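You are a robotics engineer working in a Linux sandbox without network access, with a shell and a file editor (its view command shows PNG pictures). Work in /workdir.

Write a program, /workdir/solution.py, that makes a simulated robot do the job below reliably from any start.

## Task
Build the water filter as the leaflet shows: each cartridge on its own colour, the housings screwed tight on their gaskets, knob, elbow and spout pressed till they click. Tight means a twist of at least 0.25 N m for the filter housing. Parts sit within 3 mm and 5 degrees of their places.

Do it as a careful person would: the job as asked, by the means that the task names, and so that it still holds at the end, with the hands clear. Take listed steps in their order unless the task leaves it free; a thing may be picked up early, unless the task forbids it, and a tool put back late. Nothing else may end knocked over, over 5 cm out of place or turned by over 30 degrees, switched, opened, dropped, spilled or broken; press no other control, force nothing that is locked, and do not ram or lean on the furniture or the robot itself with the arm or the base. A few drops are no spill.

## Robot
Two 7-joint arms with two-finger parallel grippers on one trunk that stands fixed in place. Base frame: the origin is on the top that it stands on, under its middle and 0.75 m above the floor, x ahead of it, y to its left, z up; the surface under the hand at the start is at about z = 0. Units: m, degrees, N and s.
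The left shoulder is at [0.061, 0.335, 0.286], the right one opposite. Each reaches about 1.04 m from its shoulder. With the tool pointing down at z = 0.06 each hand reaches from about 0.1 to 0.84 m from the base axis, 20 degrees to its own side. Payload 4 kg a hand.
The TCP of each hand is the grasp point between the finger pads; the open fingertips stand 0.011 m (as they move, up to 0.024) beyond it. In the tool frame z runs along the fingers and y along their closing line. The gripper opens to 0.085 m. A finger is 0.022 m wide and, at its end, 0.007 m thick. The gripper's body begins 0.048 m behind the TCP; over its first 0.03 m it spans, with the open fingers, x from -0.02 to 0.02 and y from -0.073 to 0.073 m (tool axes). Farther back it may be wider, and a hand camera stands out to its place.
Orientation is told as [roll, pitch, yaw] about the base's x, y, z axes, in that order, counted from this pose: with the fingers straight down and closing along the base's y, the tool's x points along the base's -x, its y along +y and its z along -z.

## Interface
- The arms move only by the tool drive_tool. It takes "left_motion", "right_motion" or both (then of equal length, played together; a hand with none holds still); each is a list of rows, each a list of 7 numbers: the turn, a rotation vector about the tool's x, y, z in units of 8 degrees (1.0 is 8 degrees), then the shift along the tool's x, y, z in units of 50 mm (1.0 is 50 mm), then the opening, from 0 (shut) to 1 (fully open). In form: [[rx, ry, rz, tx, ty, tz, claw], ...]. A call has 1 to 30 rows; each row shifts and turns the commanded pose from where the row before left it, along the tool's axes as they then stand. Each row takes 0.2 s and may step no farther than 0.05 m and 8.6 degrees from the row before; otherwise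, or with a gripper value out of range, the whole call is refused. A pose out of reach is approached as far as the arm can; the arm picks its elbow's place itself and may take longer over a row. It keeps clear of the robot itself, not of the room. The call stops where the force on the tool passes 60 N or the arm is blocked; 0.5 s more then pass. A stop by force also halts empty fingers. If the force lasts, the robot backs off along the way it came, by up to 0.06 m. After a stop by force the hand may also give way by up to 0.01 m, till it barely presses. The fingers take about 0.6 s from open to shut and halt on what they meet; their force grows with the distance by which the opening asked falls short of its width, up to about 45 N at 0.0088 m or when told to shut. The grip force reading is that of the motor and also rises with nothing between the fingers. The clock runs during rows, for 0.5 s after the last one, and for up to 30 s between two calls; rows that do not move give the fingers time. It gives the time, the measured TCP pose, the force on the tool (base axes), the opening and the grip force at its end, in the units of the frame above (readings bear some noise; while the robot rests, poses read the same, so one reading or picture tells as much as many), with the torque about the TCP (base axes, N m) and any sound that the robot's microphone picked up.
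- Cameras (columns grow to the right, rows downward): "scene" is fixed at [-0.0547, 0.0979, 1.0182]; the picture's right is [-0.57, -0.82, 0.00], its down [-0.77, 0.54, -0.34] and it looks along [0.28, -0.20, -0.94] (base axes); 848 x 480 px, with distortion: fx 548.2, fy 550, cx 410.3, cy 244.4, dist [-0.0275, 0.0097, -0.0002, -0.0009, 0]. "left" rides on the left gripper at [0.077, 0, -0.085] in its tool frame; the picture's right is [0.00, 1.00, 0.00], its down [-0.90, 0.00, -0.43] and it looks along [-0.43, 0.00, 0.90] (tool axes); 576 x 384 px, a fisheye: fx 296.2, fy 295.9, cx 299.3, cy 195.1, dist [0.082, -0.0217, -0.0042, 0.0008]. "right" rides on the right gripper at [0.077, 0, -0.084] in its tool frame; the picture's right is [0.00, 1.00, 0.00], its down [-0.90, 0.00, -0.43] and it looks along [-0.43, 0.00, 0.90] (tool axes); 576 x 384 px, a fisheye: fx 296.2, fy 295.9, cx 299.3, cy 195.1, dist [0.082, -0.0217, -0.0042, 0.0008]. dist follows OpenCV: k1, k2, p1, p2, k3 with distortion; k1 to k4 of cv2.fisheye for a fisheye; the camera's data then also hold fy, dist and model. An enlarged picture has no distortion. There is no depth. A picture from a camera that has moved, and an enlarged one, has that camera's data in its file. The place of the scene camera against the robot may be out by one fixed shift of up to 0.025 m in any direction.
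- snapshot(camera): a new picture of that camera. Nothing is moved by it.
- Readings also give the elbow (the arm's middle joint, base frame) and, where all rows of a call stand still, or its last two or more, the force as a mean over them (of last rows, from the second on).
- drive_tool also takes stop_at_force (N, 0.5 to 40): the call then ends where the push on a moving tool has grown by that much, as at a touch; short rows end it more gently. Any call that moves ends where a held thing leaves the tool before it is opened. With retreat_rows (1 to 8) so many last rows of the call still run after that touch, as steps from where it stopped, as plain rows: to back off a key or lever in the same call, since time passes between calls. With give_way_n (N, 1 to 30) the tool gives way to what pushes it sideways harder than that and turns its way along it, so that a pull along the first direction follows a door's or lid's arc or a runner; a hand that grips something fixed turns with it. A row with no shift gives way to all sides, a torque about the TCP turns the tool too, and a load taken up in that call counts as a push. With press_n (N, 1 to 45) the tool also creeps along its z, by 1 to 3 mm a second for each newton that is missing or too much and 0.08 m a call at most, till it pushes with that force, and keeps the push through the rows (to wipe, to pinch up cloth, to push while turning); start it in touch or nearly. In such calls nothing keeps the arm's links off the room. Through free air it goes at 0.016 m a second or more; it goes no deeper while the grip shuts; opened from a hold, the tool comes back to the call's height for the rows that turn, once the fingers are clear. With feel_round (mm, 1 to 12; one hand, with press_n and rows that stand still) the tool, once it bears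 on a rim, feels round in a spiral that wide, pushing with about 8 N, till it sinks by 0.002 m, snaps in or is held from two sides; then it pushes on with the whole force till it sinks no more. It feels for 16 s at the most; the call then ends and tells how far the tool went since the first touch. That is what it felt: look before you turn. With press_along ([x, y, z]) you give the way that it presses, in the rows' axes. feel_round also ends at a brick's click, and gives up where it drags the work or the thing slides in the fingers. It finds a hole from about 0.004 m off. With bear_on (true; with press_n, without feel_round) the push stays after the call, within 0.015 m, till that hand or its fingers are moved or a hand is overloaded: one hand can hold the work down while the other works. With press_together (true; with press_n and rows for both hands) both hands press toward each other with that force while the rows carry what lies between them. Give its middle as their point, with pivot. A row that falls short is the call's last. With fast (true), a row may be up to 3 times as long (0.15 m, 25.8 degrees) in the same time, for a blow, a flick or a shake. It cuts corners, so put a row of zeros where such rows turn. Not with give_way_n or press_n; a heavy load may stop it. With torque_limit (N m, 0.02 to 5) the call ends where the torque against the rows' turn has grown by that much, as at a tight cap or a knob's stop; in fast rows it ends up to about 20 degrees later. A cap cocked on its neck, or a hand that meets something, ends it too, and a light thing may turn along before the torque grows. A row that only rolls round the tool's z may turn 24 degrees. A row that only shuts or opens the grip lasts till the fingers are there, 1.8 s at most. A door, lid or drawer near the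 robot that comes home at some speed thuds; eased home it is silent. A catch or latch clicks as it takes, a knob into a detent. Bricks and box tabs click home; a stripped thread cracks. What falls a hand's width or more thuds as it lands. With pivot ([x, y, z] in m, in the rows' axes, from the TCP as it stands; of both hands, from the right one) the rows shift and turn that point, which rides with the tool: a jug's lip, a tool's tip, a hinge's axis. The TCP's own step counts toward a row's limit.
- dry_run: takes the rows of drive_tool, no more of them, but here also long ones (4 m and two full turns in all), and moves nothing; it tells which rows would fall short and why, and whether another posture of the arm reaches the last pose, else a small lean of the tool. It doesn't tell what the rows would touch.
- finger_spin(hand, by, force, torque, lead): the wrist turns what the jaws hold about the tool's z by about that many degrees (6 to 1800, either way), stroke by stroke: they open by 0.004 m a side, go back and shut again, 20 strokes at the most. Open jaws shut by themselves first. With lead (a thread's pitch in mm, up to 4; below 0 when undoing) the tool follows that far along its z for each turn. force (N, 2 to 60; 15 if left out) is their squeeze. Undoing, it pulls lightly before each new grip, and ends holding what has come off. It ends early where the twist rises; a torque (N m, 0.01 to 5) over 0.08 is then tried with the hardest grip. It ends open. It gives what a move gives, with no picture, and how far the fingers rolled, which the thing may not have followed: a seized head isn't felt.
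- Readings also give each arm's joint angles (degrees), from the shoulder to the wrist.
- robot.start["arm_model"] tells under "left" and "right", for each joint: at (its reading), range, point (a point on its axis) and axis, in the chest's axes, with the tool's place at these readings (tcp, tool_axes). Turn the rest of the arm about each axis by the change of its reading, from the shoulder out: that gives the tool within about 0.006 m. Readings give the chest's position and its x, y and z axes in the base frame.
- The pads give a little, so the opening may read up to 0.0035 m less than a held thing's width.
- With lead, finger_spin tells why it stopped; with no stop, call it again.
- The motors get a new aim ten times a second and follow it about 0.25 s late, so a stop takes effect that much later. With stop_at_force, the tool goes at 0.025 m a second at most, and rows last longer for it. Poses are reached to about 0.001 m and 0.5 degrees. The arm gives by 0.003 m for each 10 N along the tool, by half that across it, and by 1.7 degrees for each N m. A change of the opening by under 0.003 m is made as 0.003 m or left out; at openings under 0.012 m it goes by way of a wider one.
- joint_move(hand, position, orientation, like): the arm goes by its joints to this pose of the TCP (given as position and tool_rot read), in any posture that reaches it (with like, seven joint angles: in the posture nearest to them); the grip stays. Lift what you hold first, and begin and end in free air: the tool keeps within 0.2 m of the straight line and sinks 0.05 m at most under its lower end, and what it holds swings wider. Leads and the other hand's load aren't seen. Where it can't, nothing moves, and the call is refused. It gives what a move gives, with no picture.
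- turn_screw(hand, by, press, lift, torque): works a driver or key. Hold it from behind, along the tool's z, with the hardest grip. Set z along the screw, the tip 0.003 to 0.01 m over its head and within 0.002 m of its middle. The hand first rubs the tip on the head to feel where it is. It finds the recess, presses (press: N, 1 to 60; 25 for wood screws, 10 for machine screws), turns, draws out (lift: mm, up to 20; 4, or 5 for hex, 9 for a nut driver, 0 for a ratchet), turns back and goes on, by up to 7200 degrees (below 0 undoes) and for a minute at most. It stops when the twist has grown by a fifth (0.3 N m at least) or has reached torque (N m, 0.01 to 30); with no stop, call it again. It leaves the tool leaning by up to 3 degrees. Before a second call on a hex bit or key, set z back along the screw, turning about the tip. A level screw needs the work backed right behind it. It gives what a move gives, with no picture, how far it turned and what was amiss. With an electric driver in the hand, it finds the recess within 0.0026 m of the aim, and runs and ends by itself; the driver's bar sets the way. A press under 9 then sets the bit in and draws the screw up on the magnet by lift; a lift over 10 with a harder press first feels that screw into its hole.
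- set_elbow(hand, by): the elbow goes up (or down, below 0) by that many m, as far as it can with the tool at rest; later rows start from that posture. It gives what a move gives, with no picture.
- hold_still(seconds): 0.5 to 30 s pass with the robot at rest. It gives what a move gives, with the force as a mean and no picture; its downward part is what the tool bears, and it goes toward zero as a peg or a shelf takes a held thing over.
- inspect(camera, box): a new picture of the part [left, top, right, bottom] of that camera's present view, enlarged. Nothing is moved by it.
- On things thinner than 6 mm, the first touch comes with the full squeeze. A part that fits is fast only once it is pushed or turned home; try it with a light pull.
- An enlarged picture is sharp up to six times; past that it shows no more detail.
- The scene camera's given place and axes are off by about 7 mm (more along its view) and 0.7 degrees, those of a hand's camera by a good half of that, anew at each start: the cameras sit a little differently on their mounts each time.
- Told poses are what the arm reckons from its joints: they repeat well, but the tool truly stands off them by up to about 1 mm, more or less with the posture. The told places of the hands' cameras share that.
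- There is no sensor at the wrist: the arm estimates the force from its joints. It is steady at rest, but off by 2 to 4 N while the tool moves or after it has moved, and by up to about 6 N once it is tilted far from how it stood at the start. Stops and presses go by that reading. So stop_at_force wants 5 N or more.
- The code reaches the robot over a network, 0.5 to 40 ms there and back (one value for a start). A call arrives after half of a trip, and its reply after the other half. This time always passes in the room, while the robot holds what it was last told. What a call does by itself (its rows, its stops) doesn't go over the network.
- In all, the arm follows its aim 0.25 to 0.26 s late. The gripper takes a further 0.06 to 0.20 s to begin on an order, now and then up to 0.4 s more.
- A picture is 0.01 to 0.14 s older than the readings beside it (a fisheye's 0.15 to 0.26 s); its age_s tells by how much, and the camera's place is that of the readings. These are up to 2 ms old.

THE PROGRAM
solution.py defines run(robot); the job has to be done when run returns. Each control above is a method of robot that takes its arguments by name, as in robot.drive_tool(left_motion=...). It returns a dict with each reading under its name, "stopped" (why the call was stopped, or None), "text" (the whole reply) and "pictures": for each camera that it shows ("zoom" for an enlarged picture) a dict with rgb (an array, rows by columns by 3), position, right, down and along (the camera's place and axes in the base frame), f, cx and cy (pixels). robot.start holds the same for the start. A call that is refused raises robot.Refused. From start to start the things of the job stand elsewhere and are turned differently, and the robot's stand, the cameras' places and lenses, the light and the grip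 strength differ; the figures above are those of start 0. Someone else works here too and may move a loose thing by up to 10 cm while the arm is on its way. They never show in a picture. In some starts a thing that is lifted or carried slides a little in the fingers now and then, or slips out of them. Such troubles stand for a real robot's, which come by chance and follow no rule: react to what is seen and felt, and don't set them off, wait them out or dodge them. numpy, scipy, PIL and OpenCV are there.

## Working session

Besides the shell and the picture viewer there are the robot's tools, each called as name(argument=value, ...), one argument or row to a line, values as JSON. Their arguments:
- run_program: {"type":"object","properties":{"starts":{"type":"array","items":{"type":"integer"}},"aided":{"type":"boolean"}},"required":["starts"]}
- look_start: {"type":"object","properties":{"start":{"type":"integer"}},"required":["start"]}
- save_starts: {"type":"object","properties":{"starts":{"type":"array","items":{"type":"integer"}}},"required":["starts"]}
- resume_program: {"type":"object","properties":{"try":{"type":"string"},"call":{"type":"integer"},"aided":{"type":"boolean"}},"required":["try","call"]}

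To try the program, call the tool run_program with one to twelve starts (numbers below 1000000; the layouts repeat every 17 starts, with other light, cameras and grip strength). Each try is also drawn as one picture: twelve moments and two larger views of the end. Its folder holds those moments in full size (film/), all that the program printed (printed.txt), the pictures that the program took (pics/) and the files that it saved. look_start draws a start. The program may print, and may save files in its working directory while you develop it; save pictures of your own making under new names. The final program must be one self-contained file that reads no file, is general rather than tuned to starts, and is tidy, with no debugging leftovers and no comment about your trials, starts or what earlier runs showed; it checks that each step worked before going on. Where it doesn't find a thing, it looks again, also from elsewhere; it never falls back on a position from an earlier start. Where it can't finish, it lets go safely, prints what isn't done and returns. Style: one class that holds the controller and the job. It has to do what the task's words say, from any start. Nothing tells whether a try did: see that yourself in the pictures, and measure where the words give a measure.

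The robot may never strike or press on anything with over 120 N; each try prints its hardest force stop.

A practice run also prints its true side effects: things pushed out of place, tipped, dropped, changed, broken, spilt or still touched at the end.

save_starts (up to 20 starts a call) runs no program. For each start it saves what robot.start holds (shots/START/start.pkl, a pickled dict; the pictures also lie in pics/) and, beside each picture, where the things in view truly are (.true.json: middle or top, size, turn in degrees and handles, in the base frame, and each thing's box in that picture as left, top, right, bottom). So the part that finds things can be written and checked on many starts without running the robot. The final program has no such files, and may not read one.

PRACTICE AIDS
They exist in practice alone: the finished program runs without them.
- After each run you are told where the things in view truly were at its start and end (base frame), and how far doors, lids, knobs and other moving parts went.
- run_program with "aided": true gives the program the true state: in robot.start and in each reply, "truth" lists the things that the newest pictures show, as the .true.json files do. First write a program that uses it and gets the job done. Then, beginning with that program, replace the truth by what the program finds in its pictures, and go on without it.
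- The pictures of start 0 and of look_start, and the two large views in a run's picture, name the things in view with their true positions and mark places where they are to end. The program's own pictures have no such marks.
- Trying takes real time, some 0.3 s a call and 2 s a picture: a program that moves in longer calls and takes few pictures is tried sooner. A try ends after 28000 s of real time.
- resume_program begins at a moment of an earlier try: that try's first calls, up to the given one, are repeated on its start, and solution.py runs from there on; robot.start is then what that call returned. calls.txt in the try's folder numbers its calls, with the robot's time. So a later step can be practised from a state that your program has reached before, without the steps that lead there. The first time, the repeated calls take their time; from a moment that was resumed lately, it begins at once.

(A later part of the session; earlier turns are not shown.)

View /workdir/pics/m1.png

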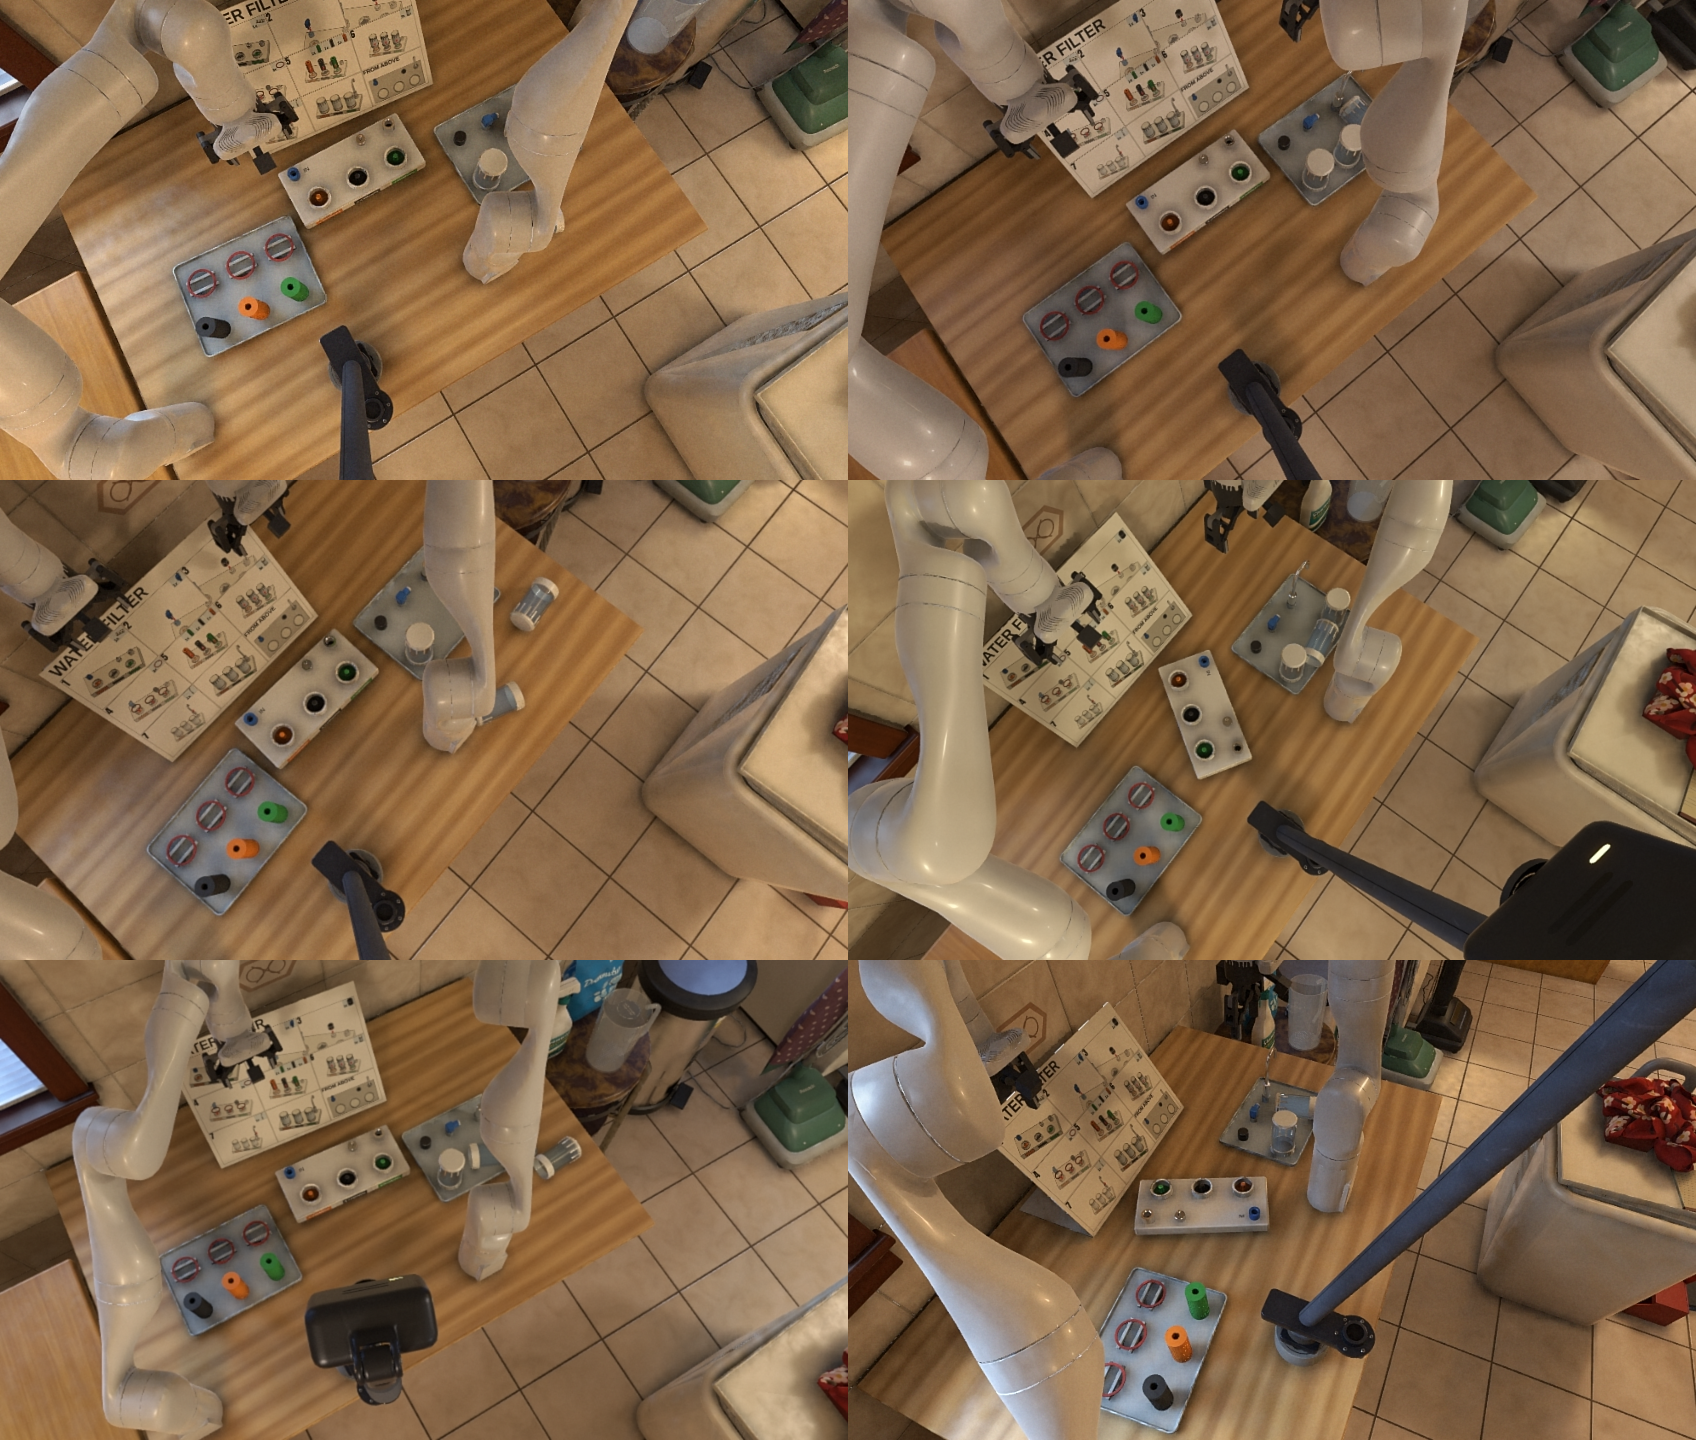

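View /workdir/pics/m2.png

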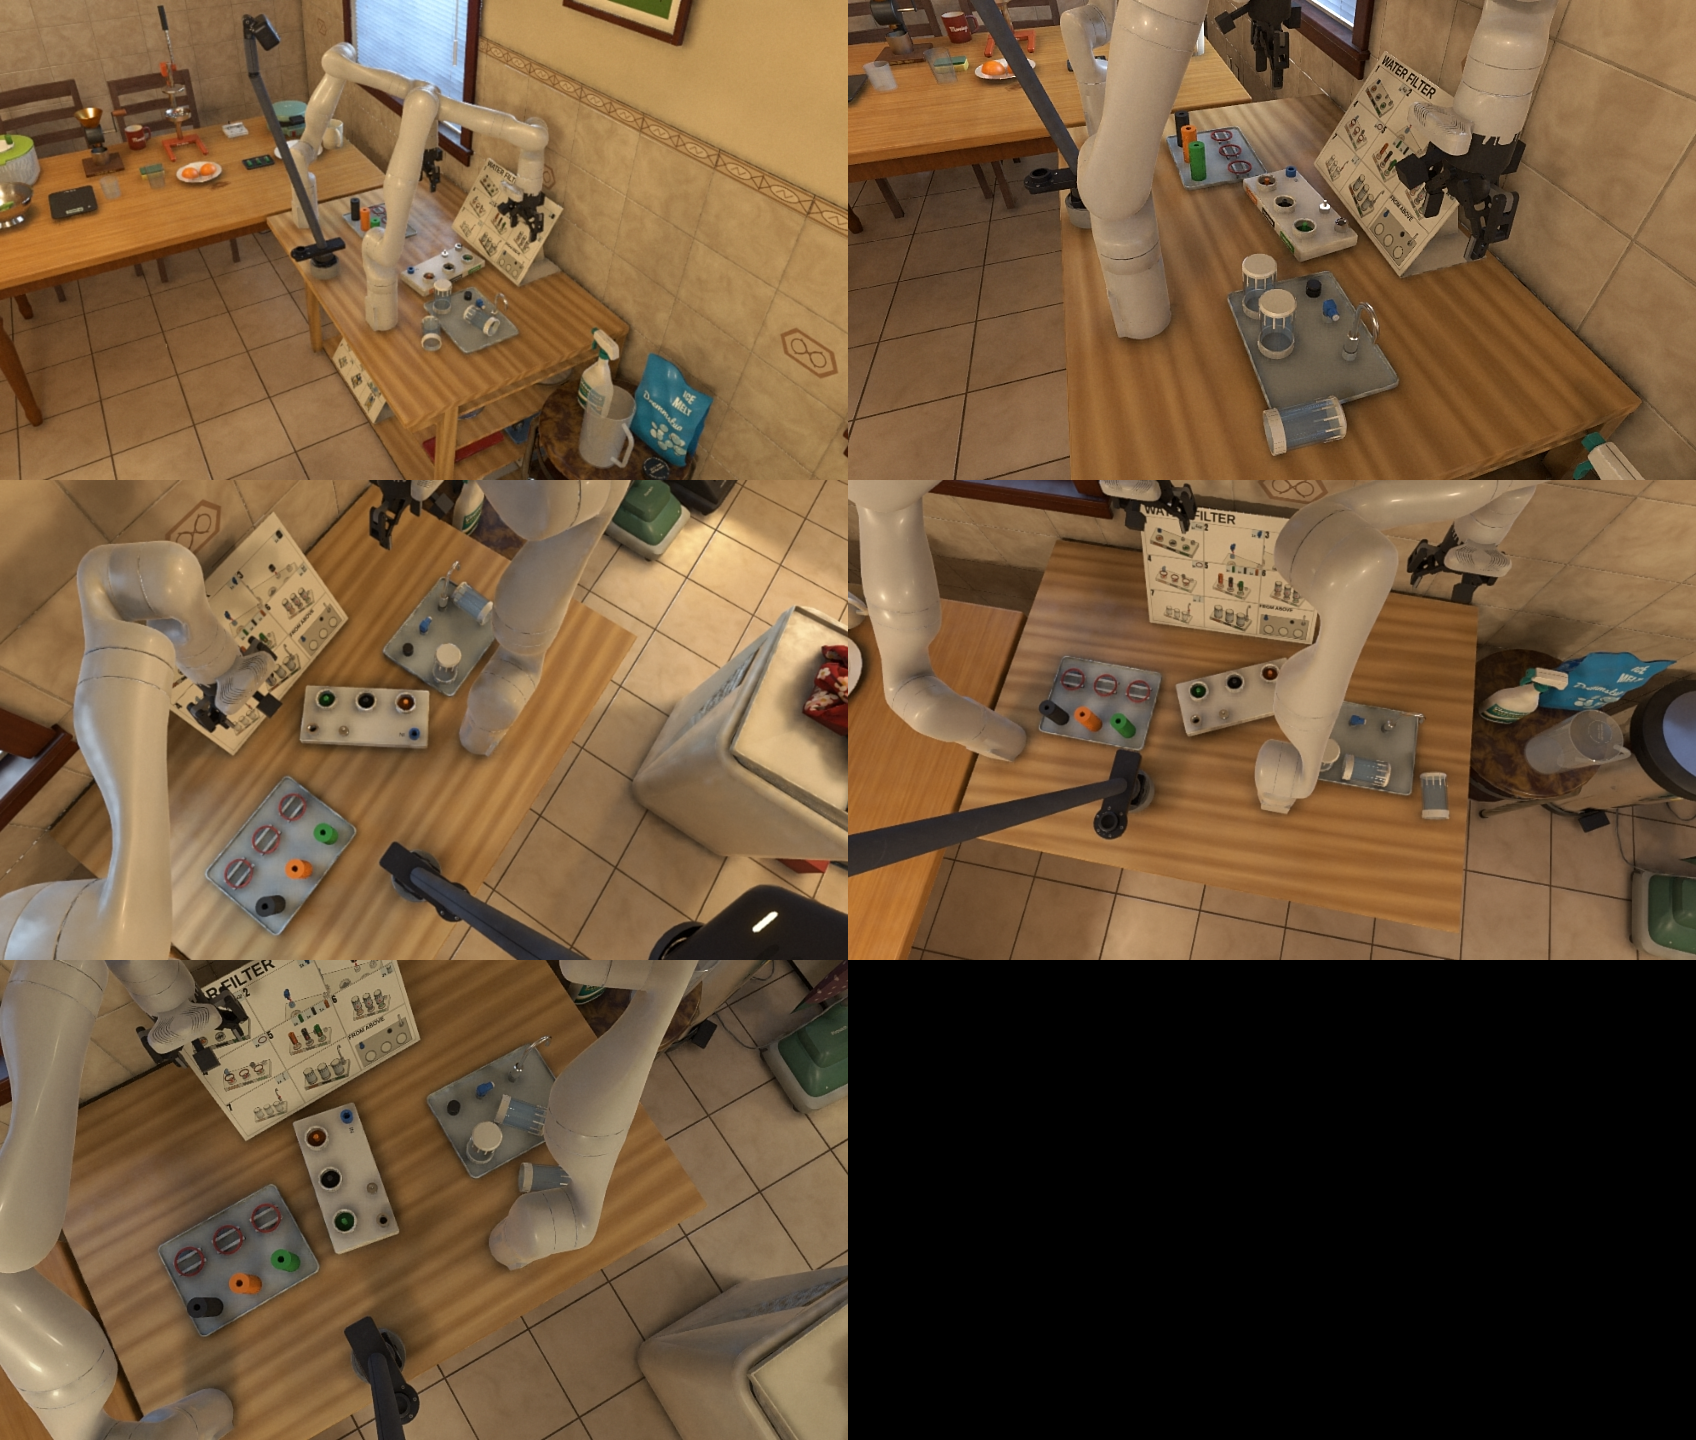

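```bash
cd /workdir; cat > lst.py <<'E'
import json,pickle,sys
for s in map(int,sys.argv[1:]):
    th={}
    for c in ('scene','left','right'):
        t=json.load(open(f'shots/{s}/pics/000_{c}.true.json'))
        for o in t['things']: th[(o['name'],tuple(o.get('centre',())))]=o
    d=pickle.load(open(f'shots/{s}/start.pkl','rb'))
    print('== ',s,d['left_position'],d['right_position'],[round(x) for x in d['left_joint angles']],[round(x) for x in d['right_joint angles']])
    L=[]
    for k in sorted(th):
        o=th[k]
        if 'gasket' in o['name'] or 'cartridge' in o['name'] and 'tray' not in o['name']: continue
        n=o['name'].replace('filter ','').replace('water ','')
        if n in('tap knob','inlet elbow'): continue
        L.append(f"{n} {o.get('centre')} {o.get('yaw')} {o.get('tilt') or ''}")
    print('   ','; '.join(L))
E
python3 lst.py $(seq 0 16)
```

```text
==  0 [0.4491, 0.0994, 0.3056] [0.3577, -0.288, 0.3474] [14, 22, -25, 81, 9, 79, 141] [113, -32, 67, 102, 29, 91, 132]
    cartridge tray [0.298, 0.258, 0.006] 1.0 ; housing [0.253, -0.355, 0.054] 180.0 ; housing [0.253, -0.269, 0.054] 180.0 ; housing [0.289, -0.439, 0.032] -166.0 90; housing tray [0.305, -0.355, 0.011] 180.0 ; swivel spout [0.355, -0.436, 0.073] -180.0 3; base [0.334, -0.084, 0.028] 14.0 ; leaflet [0.608, -0.053, 0.133] -87.0 
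==  1 [0.5401, -0.0553, 0.3481] [0.3844, -0.4403, 0.3535] [40, 48, 4, 25, -3, 107, 142] [53, 18, 95, 95, -18, 87, -136]
    housing [0.091, -0.476, 0.028] 105.0 90; housing [0.203, -0.419, 0.054] 180.0 ; housing [0.225, -0.504, 0.032] -120.0 90; housing tray [0.255, -0.505, 0.011] 180.0 ; swivel spout [0.305, -0.586, 0.073] -180.0 3; base [0.296, -0.208, 0.028] -160.0 ; leaflet [0.576, -0.212, 0.133] -88.0 
==  2 [0.3745, -0.0367, 0.2695] [0.4054, -0.6093, 0.2833] [38, 27, -19, 80, 9, 74, 124] [-29, 20, 14, 87, -5, 74, -136]
    cartridge tray [0.255, 0.105, 0.006] 0.0 ; housing [0.094, -0.554, 0.028] -148.0 90; housing [0.203, -0.419, 0.054] 180.0 ; housing [0.226, -0.595, 0.032] -142.0 90; spray bottle trigger [0.45, -0.849, 0.097] None ; swivel spout [0.305, -0.586, 0.073] -180.0 3; base [0.29, -0.193, 0.028] -99.0 ; leaflet [0.527, -0.114, 0.133] -100.0 
==  3 [0.3726, -0.0514, 0.3435] [0.4231, -0.566, 0.2581] [50, 25, 0, 67, 0, 88, 129] [-14, 20, 27, 93, -10, 69, -137]
    housing [0.161, -0.473, 0.028] 92.0 90; housing [0.253, -0.541, 0.054] 180.0 ; housing [0.253, -0.369, 0.054] 180.0 ; housing tray [0.305, -0.455, 0.011] 180.0 ; spray bottle trigger [0.5, -0.798, 0.097] None ; swivel spout [0.355, -0.536, 0.073] -180.0 3; base [0.369, -0.139, 0.028] -36.0 ; leaflet [0.633, -0.132, 0.133] -90.0 
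==  4 [0.4526, -0.0827, 0.2734] [0.3146, -0.4844, 0.2622] [51, 38, 9, 59, -6, 84, 137] [-20, 2, 12, 114, 0, 65, -148]
    cartridge tray [0.305, 0.105, 0.006] 0.0 ; housing [0.16, -0.517, 0.028] -106.0 90; housing [0.253, -0.419, 0.054] 180.0 ; housing [0.286, -0.6, 0.032] -70.0 90; housing tray [0.305, -0.505, 0.011] 180.0 ; swivel spout [0.355, -0.586, 0.073] -180.0 3; base [0.338, -0.2, 0.028] 49.0 ; leaflet [0.614, -0.178, 0.133] -86.0 
==  5 [0.4598, -0.0061, 0.3593] [0.4496, -0.6037, 0.3041] [21, 34, -41, 56, 22, 96, 126] [-15, 25, 31, 78, -13, 80, -134]
    housing [0.173, -0.589, 0.028] 129.0 90; housing [0.253, -0.365, 0.054] -176.0 ; housing [0.259, -0.451, 0.054] -176.0 ; housing tray [0.311, -0.448, 0.011] -176.0 ; spray bottle trigger [0.5, -0.799, 0.097] None ; swivel spout [0.366, -0.525, 0.073] -176.0 3; base [0.357, -0.124, 0.028] 24.0 ; leaflet [0.636, -0.131, 0.133] -90.0 
==  6 [0.3724, -0.0538, 0.2622] [0.4145, -0.6153, 0.3042] [39, 29, -19, 78, 9, 74, 122] [-29, 21, 15, 82, -5, 78, -136]
    cartridge tray [0.248, 0.11, 0.006] -4.0 ; housing [0.068, -0.448, 0.028] 164.0 90; housing [0.203, -0.419, 0.054] 180.0 ; housing [0.247, -0.55, 0.032] 132.0 90; spray bottle trigger [0.45, -0.849, 0.097] None ; swivel spout [0.305, -0.586, 0.073] 180.0 3; base [0.355, -0.184, 0.028] -90.0 ; leaflet [0.559, -0.231, 0.133] -95.0 
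==  7 [0.4593, -0.0113, 0.3582] [0.4185, -0.4663, 0.2683] [21, 36, -44, 55, 24, 97, 124] [22, 17, 56, 101, -15, 70, -142]
    housing [0.254, -0.451, 0.054] 179.0 ; housing [0.256, -0.365, 0.054] 179.0 ; housing [0.286, -0.522, 0.032] -76.0 90; housing tray [0.306, -0.451, 0.011] 179.0 ; spray bottle trigger [0.5, -0.799, 0.097] None ; swivel spout [0.355, -0.533, 0.073] 179.0 3; base [0.384, -0.154, 0.028] -91.0 ; leaflet [0.609, -0.178, 0.133] -90.0 
==  8 [0.5413, -0.0468, 0.3013] [0.4993, -0.3354, 0.2445] [37, 45, -3, 40, 2, 95, 141] [-43, 43, -77, 91, 42, 81, 142]
    cartridge tray [0.248, 0.102, 0.006] 3.0 ; housing [0.014, -0.427, 0.028] -25.0 90; housing [0.089, -0.644, 0.028] 95.0 90; housing [0.203, -0.414, 0.054] -179.0 ; housing tray [0.256, -0.5, 0.011] -179.0 ; swivel spout [0.307, -0.581, 0.073] -179.0 3; base [0.309, -0.192, 0.028] -93.0 ; leaflet [0.519, -0.128, 0.133] -91.0 
==  9 [0.4587, -0.0355, 0.3592] [0.3901, -0.378, 0.3145] [29, 36, -30, 51, 17, 97, 128] [109, -42, 71, 102, 39, 93, 139]
    housing [0.186, -0.408, 0.032] -97.0 90; housing [0.203, -0.491, 0.054] 180.0 ; housing [0.203, -0.319, 0.054] 180.0 ; housing tray [0.255, -0.405, 0.011] 180.0 ; spray bottle trigger [0.45, -0.749, 0.097] None ; swivel spout [0.305, -0.486, 0.073] -180.0 3; base [0.302, -0.112, 0.028] 148.0 ; leaflet [0.583, -0.084, 0.133] -91.0 
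==  10 [0.5391, -0.0674, 0.2851] [0.4317, -0.5982, 0.3089] [35, 48, -16, 38, 12, 95, 136] [-22, 21, 20, 81, -7, 79, -137]
    housing [0.168, -0.605, 0.028] -85.0 90; housing [0.247, -0.478, 0.032] -73.0 90; housing [0.253, -0.369, 0.054] 180.0 ; housing tray [0.305, -0.455, 0.011] 180.0 ; spray bottle trigger [0.5, -0.799, 0.097] None ; swivel spout [0.355, -0.536, 0.073] -180.0 3; base [0.381, -0.163, 0.028] -94.0 ; leaflet [0.615, -0.141, 0.133] -94.0 
==  11 [0.5423, -0.0435, 0.3023] [0.3332, -0.5028, 0.2565] [34, 45, -10, 40, 7, 95, 139] [-6, 6, 29, 111, -3, 64, -144]
    housing [0.101, -0.543, 0.028] -36.0 90; housing [0.203, -0.419, 0.054] 180.0 ; housing [0.217, -0.54, 0.032] -54.0 90; housing tray [0.255, -0.505, 0.011] 180.0 ; spray bottle trigger [0.45, -0.849, 0.097] None ; swivel spout [0.305, -0.586, 0.073] -180.0 3; base [0.298, -0.188, 0.028] 25.0 ; leaflet [0.577, -0.237, 0.133] -88.0 
==  12 [0.374, -0.0423, 0.2707] [0.4492, -0.4861, 0.3084] [54, 26, 6, 80, -3, 74, 133] [12, 19, 47, 89, -14, 78, -144]
    cartridge tray [0.296, 0.176, 0.006] 1.0 ; housing [0.15, -0.476, 0.028] 62.0 90; housing [0.253, -0.369, 0.054] 180.0 ; housing [0.314, -0.502, 0.032] 16.0 90; housing tray [0.305, -0.455, 0.011] 180.0 ; swivel spout [0.355, -0.536, 0.073] -180.0 3; base [0.357, -0.203, 0.028] 10.0 ; leaflet [0.633, -0.178, 0.133] -89.0 
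==  13 [0.3717, -0.0581, 0.284] [0.4528, -0.5387, 0.2517] [54, 27, 4, 76, -2, 78, 131] [-4, 23, 36, 91, -14, 70, -138]
    housing [0.237, -0.612, 0.028] -3.0 90; housing [0.253, -0.455, 0.054] 180.0 ; housing [0.253, -0.369, 0.054] 180.0 ; housing tray [0.305, -0.455, 0.011] 180.0 ; spray bottle trigger [0.5, -0.799, 0.097] None ; swivel spout [0.355, -0.536, 0.073] -180.0 3; base [0.411, -0.138, 0.028] -84.0 ; leaflet [0.621, -0.168, 0.133] -91.0 
==  14 [0.3721, -0.0546, 0.3334] [0.3767, -0.4694, 0.3217] [52, 26, 2, 69, -1, 86, 130] [1, 5, 28, 99, -2, 76, -153]
    cartridge tray [0.254, 0.125, 0.006] -1.0 ; housing [0.091, -0.544, 0.028] 17.0 90; housing [0.209, -0.407, 0.054] -180.0 ; housing [0.251, -0.588, 0.032] -67.0 90; housing tray [0.261, -0.492, 0.011] -180.0 ; swivel spout [0.311, -0.573, 0.073] -180.0 3; base [0.29, -0.211, 0.028] 33.0 ; leaflet [0.574, -0.179, 0.133] -89.0 
==  15 [0.4589, -0.0263, 0.3591] [0.4233, -0.5518, 0.3576] [27, 35, -33, 53, 18, 96, 127] [-1, 18, 43, 80, -12, 87, -136]
    housing [0.111, -0.681, 0.028] -82.0 90; housing [0.14, -0.52, 0.032] -92.0 90; housing [0.153, -0.419, 0.054] 180.0 ; housing tray [0.205, -0.505, 0.011] 180.0 ; spray bottle trigger [0.4, -0.849, 0.097] None ; swivel spout [0.255, -0.586, 0.073] -180.0 3; base [0.268, -0.196, 0.028] 115.0 ; leaflet [0.532, -0.139, 0.133] -88.0 
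==  16 [0.5434, -0.0137, 0.2883] [0.4591, -0.5965, 0.2776] [32, 42, -8, 49, 6, 90, 142] [-19, 25, 24, 81, -10, 76, -137]
    housing [0.135, -0.449, 0.028] -123.0 90; housing [0.253, -0.369, 0.054] 180.0 ; housing [0.269, -0.473, 0.032] -85.0 90; housing tray [0.305, -0.455, 0.011] 180.0 ; spray bottle trigger [0.5, -0.799, 0.097] None ; swivel spout [0.355, -0.536, 0.073] -180.0 3; base [0.333, -0.104, 0.028] 171.0 ; leaflet [0.607, -0.167, 0.133] -87.0 
```

look_start(
  start=2,
)

```text
time_s: 0.0
left_position: [0.3745, -0.0367, 0.2695]
left_tool_rot: [0.0, 0.0, 0.0]
left_contact_force: [0.0, 0.0, 0.0]
left_ft_torque: [0.0, 0.0, 0.0]
left_gripper_width: 0.0852
left_finger_force: 0.1
left_joint angles: [37.5, 26.8, -18.6, 80.1, 8.6, 74.4, 123.5]
left_elbow: [0.213, 0.2199, 0.662]
right_position: [0.4054, -0.6093, 0.2833]
right_tool_rot: [0.0, 0.0, -0.1]
right_contact_force: [0.0, 0.0, 0.0]
right_ft_torque: [0.0, 0.0, 0.0]
right_gripper_width: 0.0852
right_finger_force: 0.1
right_joint angles: [-29.1, 19.8, 14.2, 87.1, -4.9, 73.7, -136.2]
right_elbow: [0.183, -0.405, 0.6809]
chest position: [-0.0001, -0.0001, 0.2859]
chest axes: [[1.0, -0.0004, 0.0], [0.0004, 1.0, 0.0], [0.0, 0.0, 1.0]]
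pictures: runs/002_start2/pics/000_scene.png, runs/002_start2/pics/000_right.png, runs/002_start2/pics/000_left.png
```

View /workdir/runs/002_start2/pics/000_scene.png

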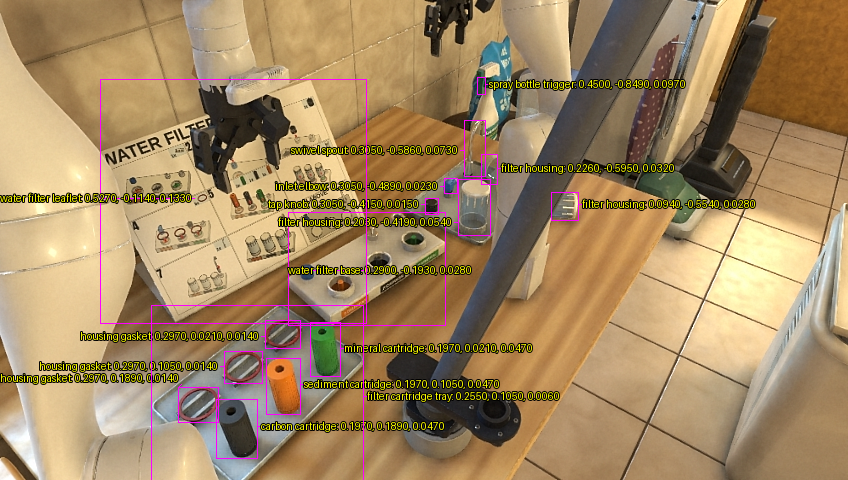

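```bash
mkdir -p /workdir/dev; cd /workdir; cat > dev/lib0.py <<'E'
import numpy as np, cv2, time, pickle
from scipy.spatial.transform import Rotation as Rot
R0=np.diag([-1.,1,-1])
def rpy(r,p,y): return Rot.from_euler('xyz',[r,p,y],degrees=True).as_matrix()@R0
def to_rpy(R): return Rot.from_matrix(R@R0.T).as_euler('xyz',degrees=True)
class X:
    def __init__(s,robot):
        s.r=robot; s.st=dict(robot.start); s.claw={h:min(1,s.st[h+'_gripper_width']/0.085) for h in('left','right')}; s.n=0
    def upd(s,o):
        s.st.update({k:v for k,v in o.items()}); return o
    def pose(s,h): return np.array(s.st[h+'_position']),rpy(*s.st[h+'_tool_rot'])
    def rows(s,h,p1,R1,step=0.04,ang=8,claw=None,frm=None):
        p0,Ra=frm or s.pose(h)
        rv=Rot.from_matrix(Ra.T@R1).as_rotvec()
        n=int(max(1,np.ceil(np.linalg.norm(p1-p0)/step),np.ceil(np.degrees(np.linalg.norm(rv))/ang)))
        out=[];R=Ra
        c=s.claw[h] if claw is None else claw
        for i in range(n):
            out.append(list(np.degrees(rv)/n/8)+list(R.T@(p1-p0)/n/0.05)+[c])
            R=R@Rot.from_rotvec(rv/n).as_matrix()
        return [[float(x) for x in r] for r in out]
    def move(s,h,p,R=None,claw=None,step=0.04,ang=8,**kw):
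        p=np.array(p,float)
        if R is None: R=s.pose(h)[1]
        rows=s.rows(h,p,R,step,ang,claw)
        if claw is not None: s.claw[h]=claw
        while rows:
            o=s.upd(s.r.drive_tool(**{h+'_motion':rows[:30]},**kw)); rows=rows[30:]
            if o['stopped']: print('STOP',o['stopped']); break
        return o
    def grip(s,h,c,n=1):
        s.claw[h]=c
        return s.upd(s.r.drive_tool(**{h+'_motion':[[0,0,0,0,0,0,c]]*n}))
    def show(s,h,tag=''):
        t=s.st
        print(tag,'t',t['time_s'],t[h+'_position'],t[h+'_tool_rot'],'F',t[h+'_contact_force'],'T',t[h+'_ft_torque'],'w',t[h+'_gripper_width'],t[h+'_finger_force'],'q',t[h+'_joint angles'],t['stopped'])
    def snap(s,c):
        return s.r.snapshot(camera=c)
E
cat > dev/e1.py <<'E'
def run(robot):
    x=X(robot)
    o=x.move('right',[0.35,-0.5,0.3],rpy(0,0,0)); print(o.keys()); print(o['text']); print(o['pictures'].keys())
    x.move('left',[0.3,-0.1,0.33],rpy(0,0,0))
    x.move('left',[0.36,-0.1,0.24],rpy(0,-30,-10)); x.show('left')
    o=x.snap('left'); print(o.keys(), o['text'])
    for box in ([100,20,300,160],[200,20,400,160],[300,20,500,160],[100,120,300,260],[200,120,400,260],[300,120,500,260]):
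        o=robot.inspect(camera='left',box=box)
    print(o['text'],{k:(v if k!='rgb' else v.shape) for k,v in o['pictures']['zoom'].items()})
    x.move('left',[0.3,0.2,0.3],rpy(0,0,0))
    x.snap('scene')
    for box in ([100,100,230,230],[200,80,330,210],[130,190,260,320],[230,160,370,260],[280,200,450,330],[400,110,540,250],[170,290,340,440]):
        robot.inspect(camera='scene',box=box)
E
cat dev/lib0.py dev/e1.py > solution.py
```

```text
(no output)
```

run_program(
  starts=[2],
  aided=true,
)

```text
start 2: the program ran to its end; ended at 7 s after 19 calls; force stops 0; side effects: none; picture: runs/003_start2/film.png
truly, at the start (base frame, m): water filter base middle [0.29, -0.193, 0.028], turned -99.0 degrees; housing gasket middle [0.297, 0.021, 0.014], turned 0.0 degrees; sediment cartridge middle [0.197, 0.105, 0.047], turned 0.0 degrees; housing gasket middle [0.297, 0.105, 0.014], turned 0.0 degrees; carbon cartridge middle [0.197, 0.189, 0.047], turned 0.0 degrees; housing gasket middle [0.297, 0.189, 0.014], turned 0.0 degrees; mineral cartridge middle [0.197, 0.021, 0.047], turned 0.0 degrees; filter housing middle [0.203, -0.419, 0.054], turned 180.0 degrees; filter housing middle [0.094, -0.554, 0.028], turned -148.0 degrees; filter housing middle [0.226, -0.595, 0.032], turned -142.0 degrees; swivel spout middle [0.305, -0.586, 0.073], turned -180.0 degrees; inlet elbow middle [0.305, -0.489, 0.023], turned 180.0 degrees; tap knob middle [0.305, -0.415, 0.015], turned 180.0 degrees; water filter leaflet middle [0.527, -0.114, 0.133], turned -100.0 degrees; spray bottle trigger middle [0.45, -0.849, 0.097], turned to -0.0 degrees (shut 0.0, open 20.0); filter cartridge tray middle [0.255, 0.105, 0.006], turned 0.0 degrees
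truly, at the end (base frame, m): water filter base middle [0.29, -0.193, 0.028], turned -99.0 degrees; housing gasket middle [0.297, 0.021, 0.014], turned 0.0 degrees; sediment cartridge middle [0.197, 0.105, 0.047], turned 0.0 degrees; housing gasket middle [0.297, 0.105, 0.014], turned 0.0 degrees; carbon cartridge middle [0.197, 0.189, 0.047], turned 0.0 degrees; housing gasket middle [0.297, 0.189, 0.014], turned 0.0 degrees; mineral cartridge middle [0.197, 0.021, 0.047], turned 0.0 degrees; filter housing middle [0.203, -0.419, 0.054], turned 180.0 degrees; filter housing middle [0.094, -0.554, 0.028], turned -148.0 degrees; filter housing middle [0.226, -0.595, 0.032], turned -142.0 degrees; swivel spout middle [0.305, -0.586, 0.073], turned -180.0 degrees; inlet elbow middle [0.305, -0.489, 0.023], turned 180.0 degrees; tap knob middle [0.305, -0.415, 0.015], turned 180.0 degrees; filter housing tray middle [0.255, -0.505, 0.011], turned 180.0 degrees; filter cartridge tray middle [0.255, 0.105, 0.006], turned 0.0 degrees; spray bottle trigger middle [0.45, -0.849, 0.097], turned to -0.0 degrees (shut 0.0, open 20.0)
truly, parts that move: spray bottle trigger turns from 0 (shut) to 20 (open) degrees: -0 at the start, -0 to -0 on the way, -0 at the end
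dict_keys(['stopped', 'text', 'time_s', 'left_position', 'left_tool_rot', 'left_contact_force', 'left_ft_torque', 'left_gripper_width', 'left_finger_force', 'left_joint angles', 'left_elbow', 'right_position', 'right_tool_rot', 'right_contact_force', 'right_ft_torque', 'right_gripper_width', 'right_finger_force', 'right_joint angles', 'right_elbow', "right joints allow a turn about the tool's z of", 'chest position', 'chest axes', 'truth', 'pictures'])
time_s: 1.5
left_position: [0.3744, -0.0367, 0.2693]
left_tool_rot: [0.0, 0.0, 0.0]
left_contact_force: [0.4, 0.1, -1.5]
left_ft_torque: [-0.15, 0.01, 0.03]
left_gripper_width: 0.0852
left_finger_force: 0.0
left_joint angles: [37.5, 26.9, -18.6, 80.1, 8.6, 74.5, 123.5]
left_elbow: [0.213, 0.2199, 0.662]
right_position: [0.3499, -0.499, 0.3001]
right_tool_rot: [-0.1, -0.1, 0.0]
right_contact_force: [1.1, -1.7, 1.5]
right_ft_torque: [0.28, 0.33, -0.24]
right_gripper_width: 0.0852
right_finger_force: 0.1
right_joint angles: [-19.7, 4.6, 11.7, 103.2, -0.9, 72.2, -148.4]
right_elbow: [0.091, -0.3469, 0.7049]
right joints allow a turn about the tool's z of: [20.0, -320.0]
chest position: [-0.0001, -0.0001, 0.2859]
chest axes: [[1.0, 0.0, 0.0], [0.0, 1.0, 0.0], [0.0, 0.0, 1.0]]
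dict_keys([])
 t 4.2 [0.3605, -0.0998, 0.2399] [-0.1, -29.9, -10.0] F [-1.3, 1.0, -3.4] T [-0.36, -0.51, -0.09] w 0.0852 0.0 q [62.5, 23.2, -9.9, 98.9, 40.3, 50.0, 94.6] None
dict_keys(['stopped', 'text', 'taken', 'truth', 'pictures']) taken
2.48 times; it has an f, cx and cy of its own {'position': array([ 0.2537, -0.0807,  0.2747]), 'right': array([ 0.175 ,  0.9845, -0.0013]), 'down': array([ 0.5584, -0.0981,  0.8237]), 'along': array([ 0.8109, -0.1448, -0.567 ]), 'f': 733.4, 'cx': -1.8, 'cy': 302.9, 'age_s': 0.19, 'rgb': (576, 576, 3)}
```

```bash
cd /workdir; ls runs/003_start2 runs/003_start2/pics; cat runs/003_start2/calls.txt | cut -c1-200; cat > dev/mont.py <<'E'
import sys,cv2,numpy as np
out=sys.argv[1]; nc=int(sys.argv[2]); fs=sys.argv[3:]
ims=[cv2.imread(f) for f in fs]
H=max(i.shape[0] for i in ims);W=max(i.shape[1] for i in ims)
nr=(len(ims)+nc-1)//nc
M=np.zeros((nr*H,nc*W,3),np.uint8)
for k,(i,f) in enumerate(zip(ims,fs)):
    i=i.copy(); cv2.putText(i,f.split('/')[-1][:-4],(3,14),0,0.5,(0,255,255),1)
    M[k//nc*H:k//nc*H+i.shape[0],k%nc*W:k%nc*W+i.shape[1]]=i
cv2.imwrite(out,M)
E
```

```text
runs/003_start2:
calls.txt
film
film.png
pics
printed.txt
solution.py

runs/003_start2/pics:
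000_left.json
000_left.png
000_right.json
000_right.png
000_scene.json
000_scene.png
004_left.json
004_left.png
005_zoom.json
005_zoom.png
006_zoom.json
006_zoom.png
007_zoom.json
007_zoom.png
008_zoom.json
008_zoom.png
009_zoom.json
009_zoom.png
010_zoom.json
010_zoom.png
013_scene.json
013_scene.png
014_zoom.json
014_zoom.png
015_zoom.json
015_zoom.png
016_zoom.json
016_zoom.png
017_zoom.json
017_zoom.png
018_zoom.json
018_zoom.png
019_zoom.json
019_zoom.png
020_zoom.json
020_zoom.png
1 1.5 s drive_tool
2 2.8 s drive_tool
3 4.2 s drive_tool
4 4.2 s snapshot
5 4.2 s inspect
6 4.3 s inspect
7 4.3 s inspect
8 4.4 s inspect
9 4.4 s inspect
10 4.5 s inspect
11 6.6 s drive_tool
12 6.7 s snapshot
13 6.7 s inspect
14 6.8 s inspect
15 6.8 s inspect
16 6.9 s inspect
17 7.0 s inspect
18 7.0 s inspect
19 7.1 s inspect
```

```bash
cd /workdir; P=runs/003_start2/pics; python3 dev/mont.py pics/a.png 3 $P/00[5-9]_zoom.png $P/010_zoom.png; python3 dev/mont.py pics/b.png 2 $P/01[4-7]_zoom.png; python3 dev/mont.py pics/c.png 2 $P/01[8-9]_zoom.png $P/020_zoom.png $P/013_scene.png
```

```text
(no output)
```

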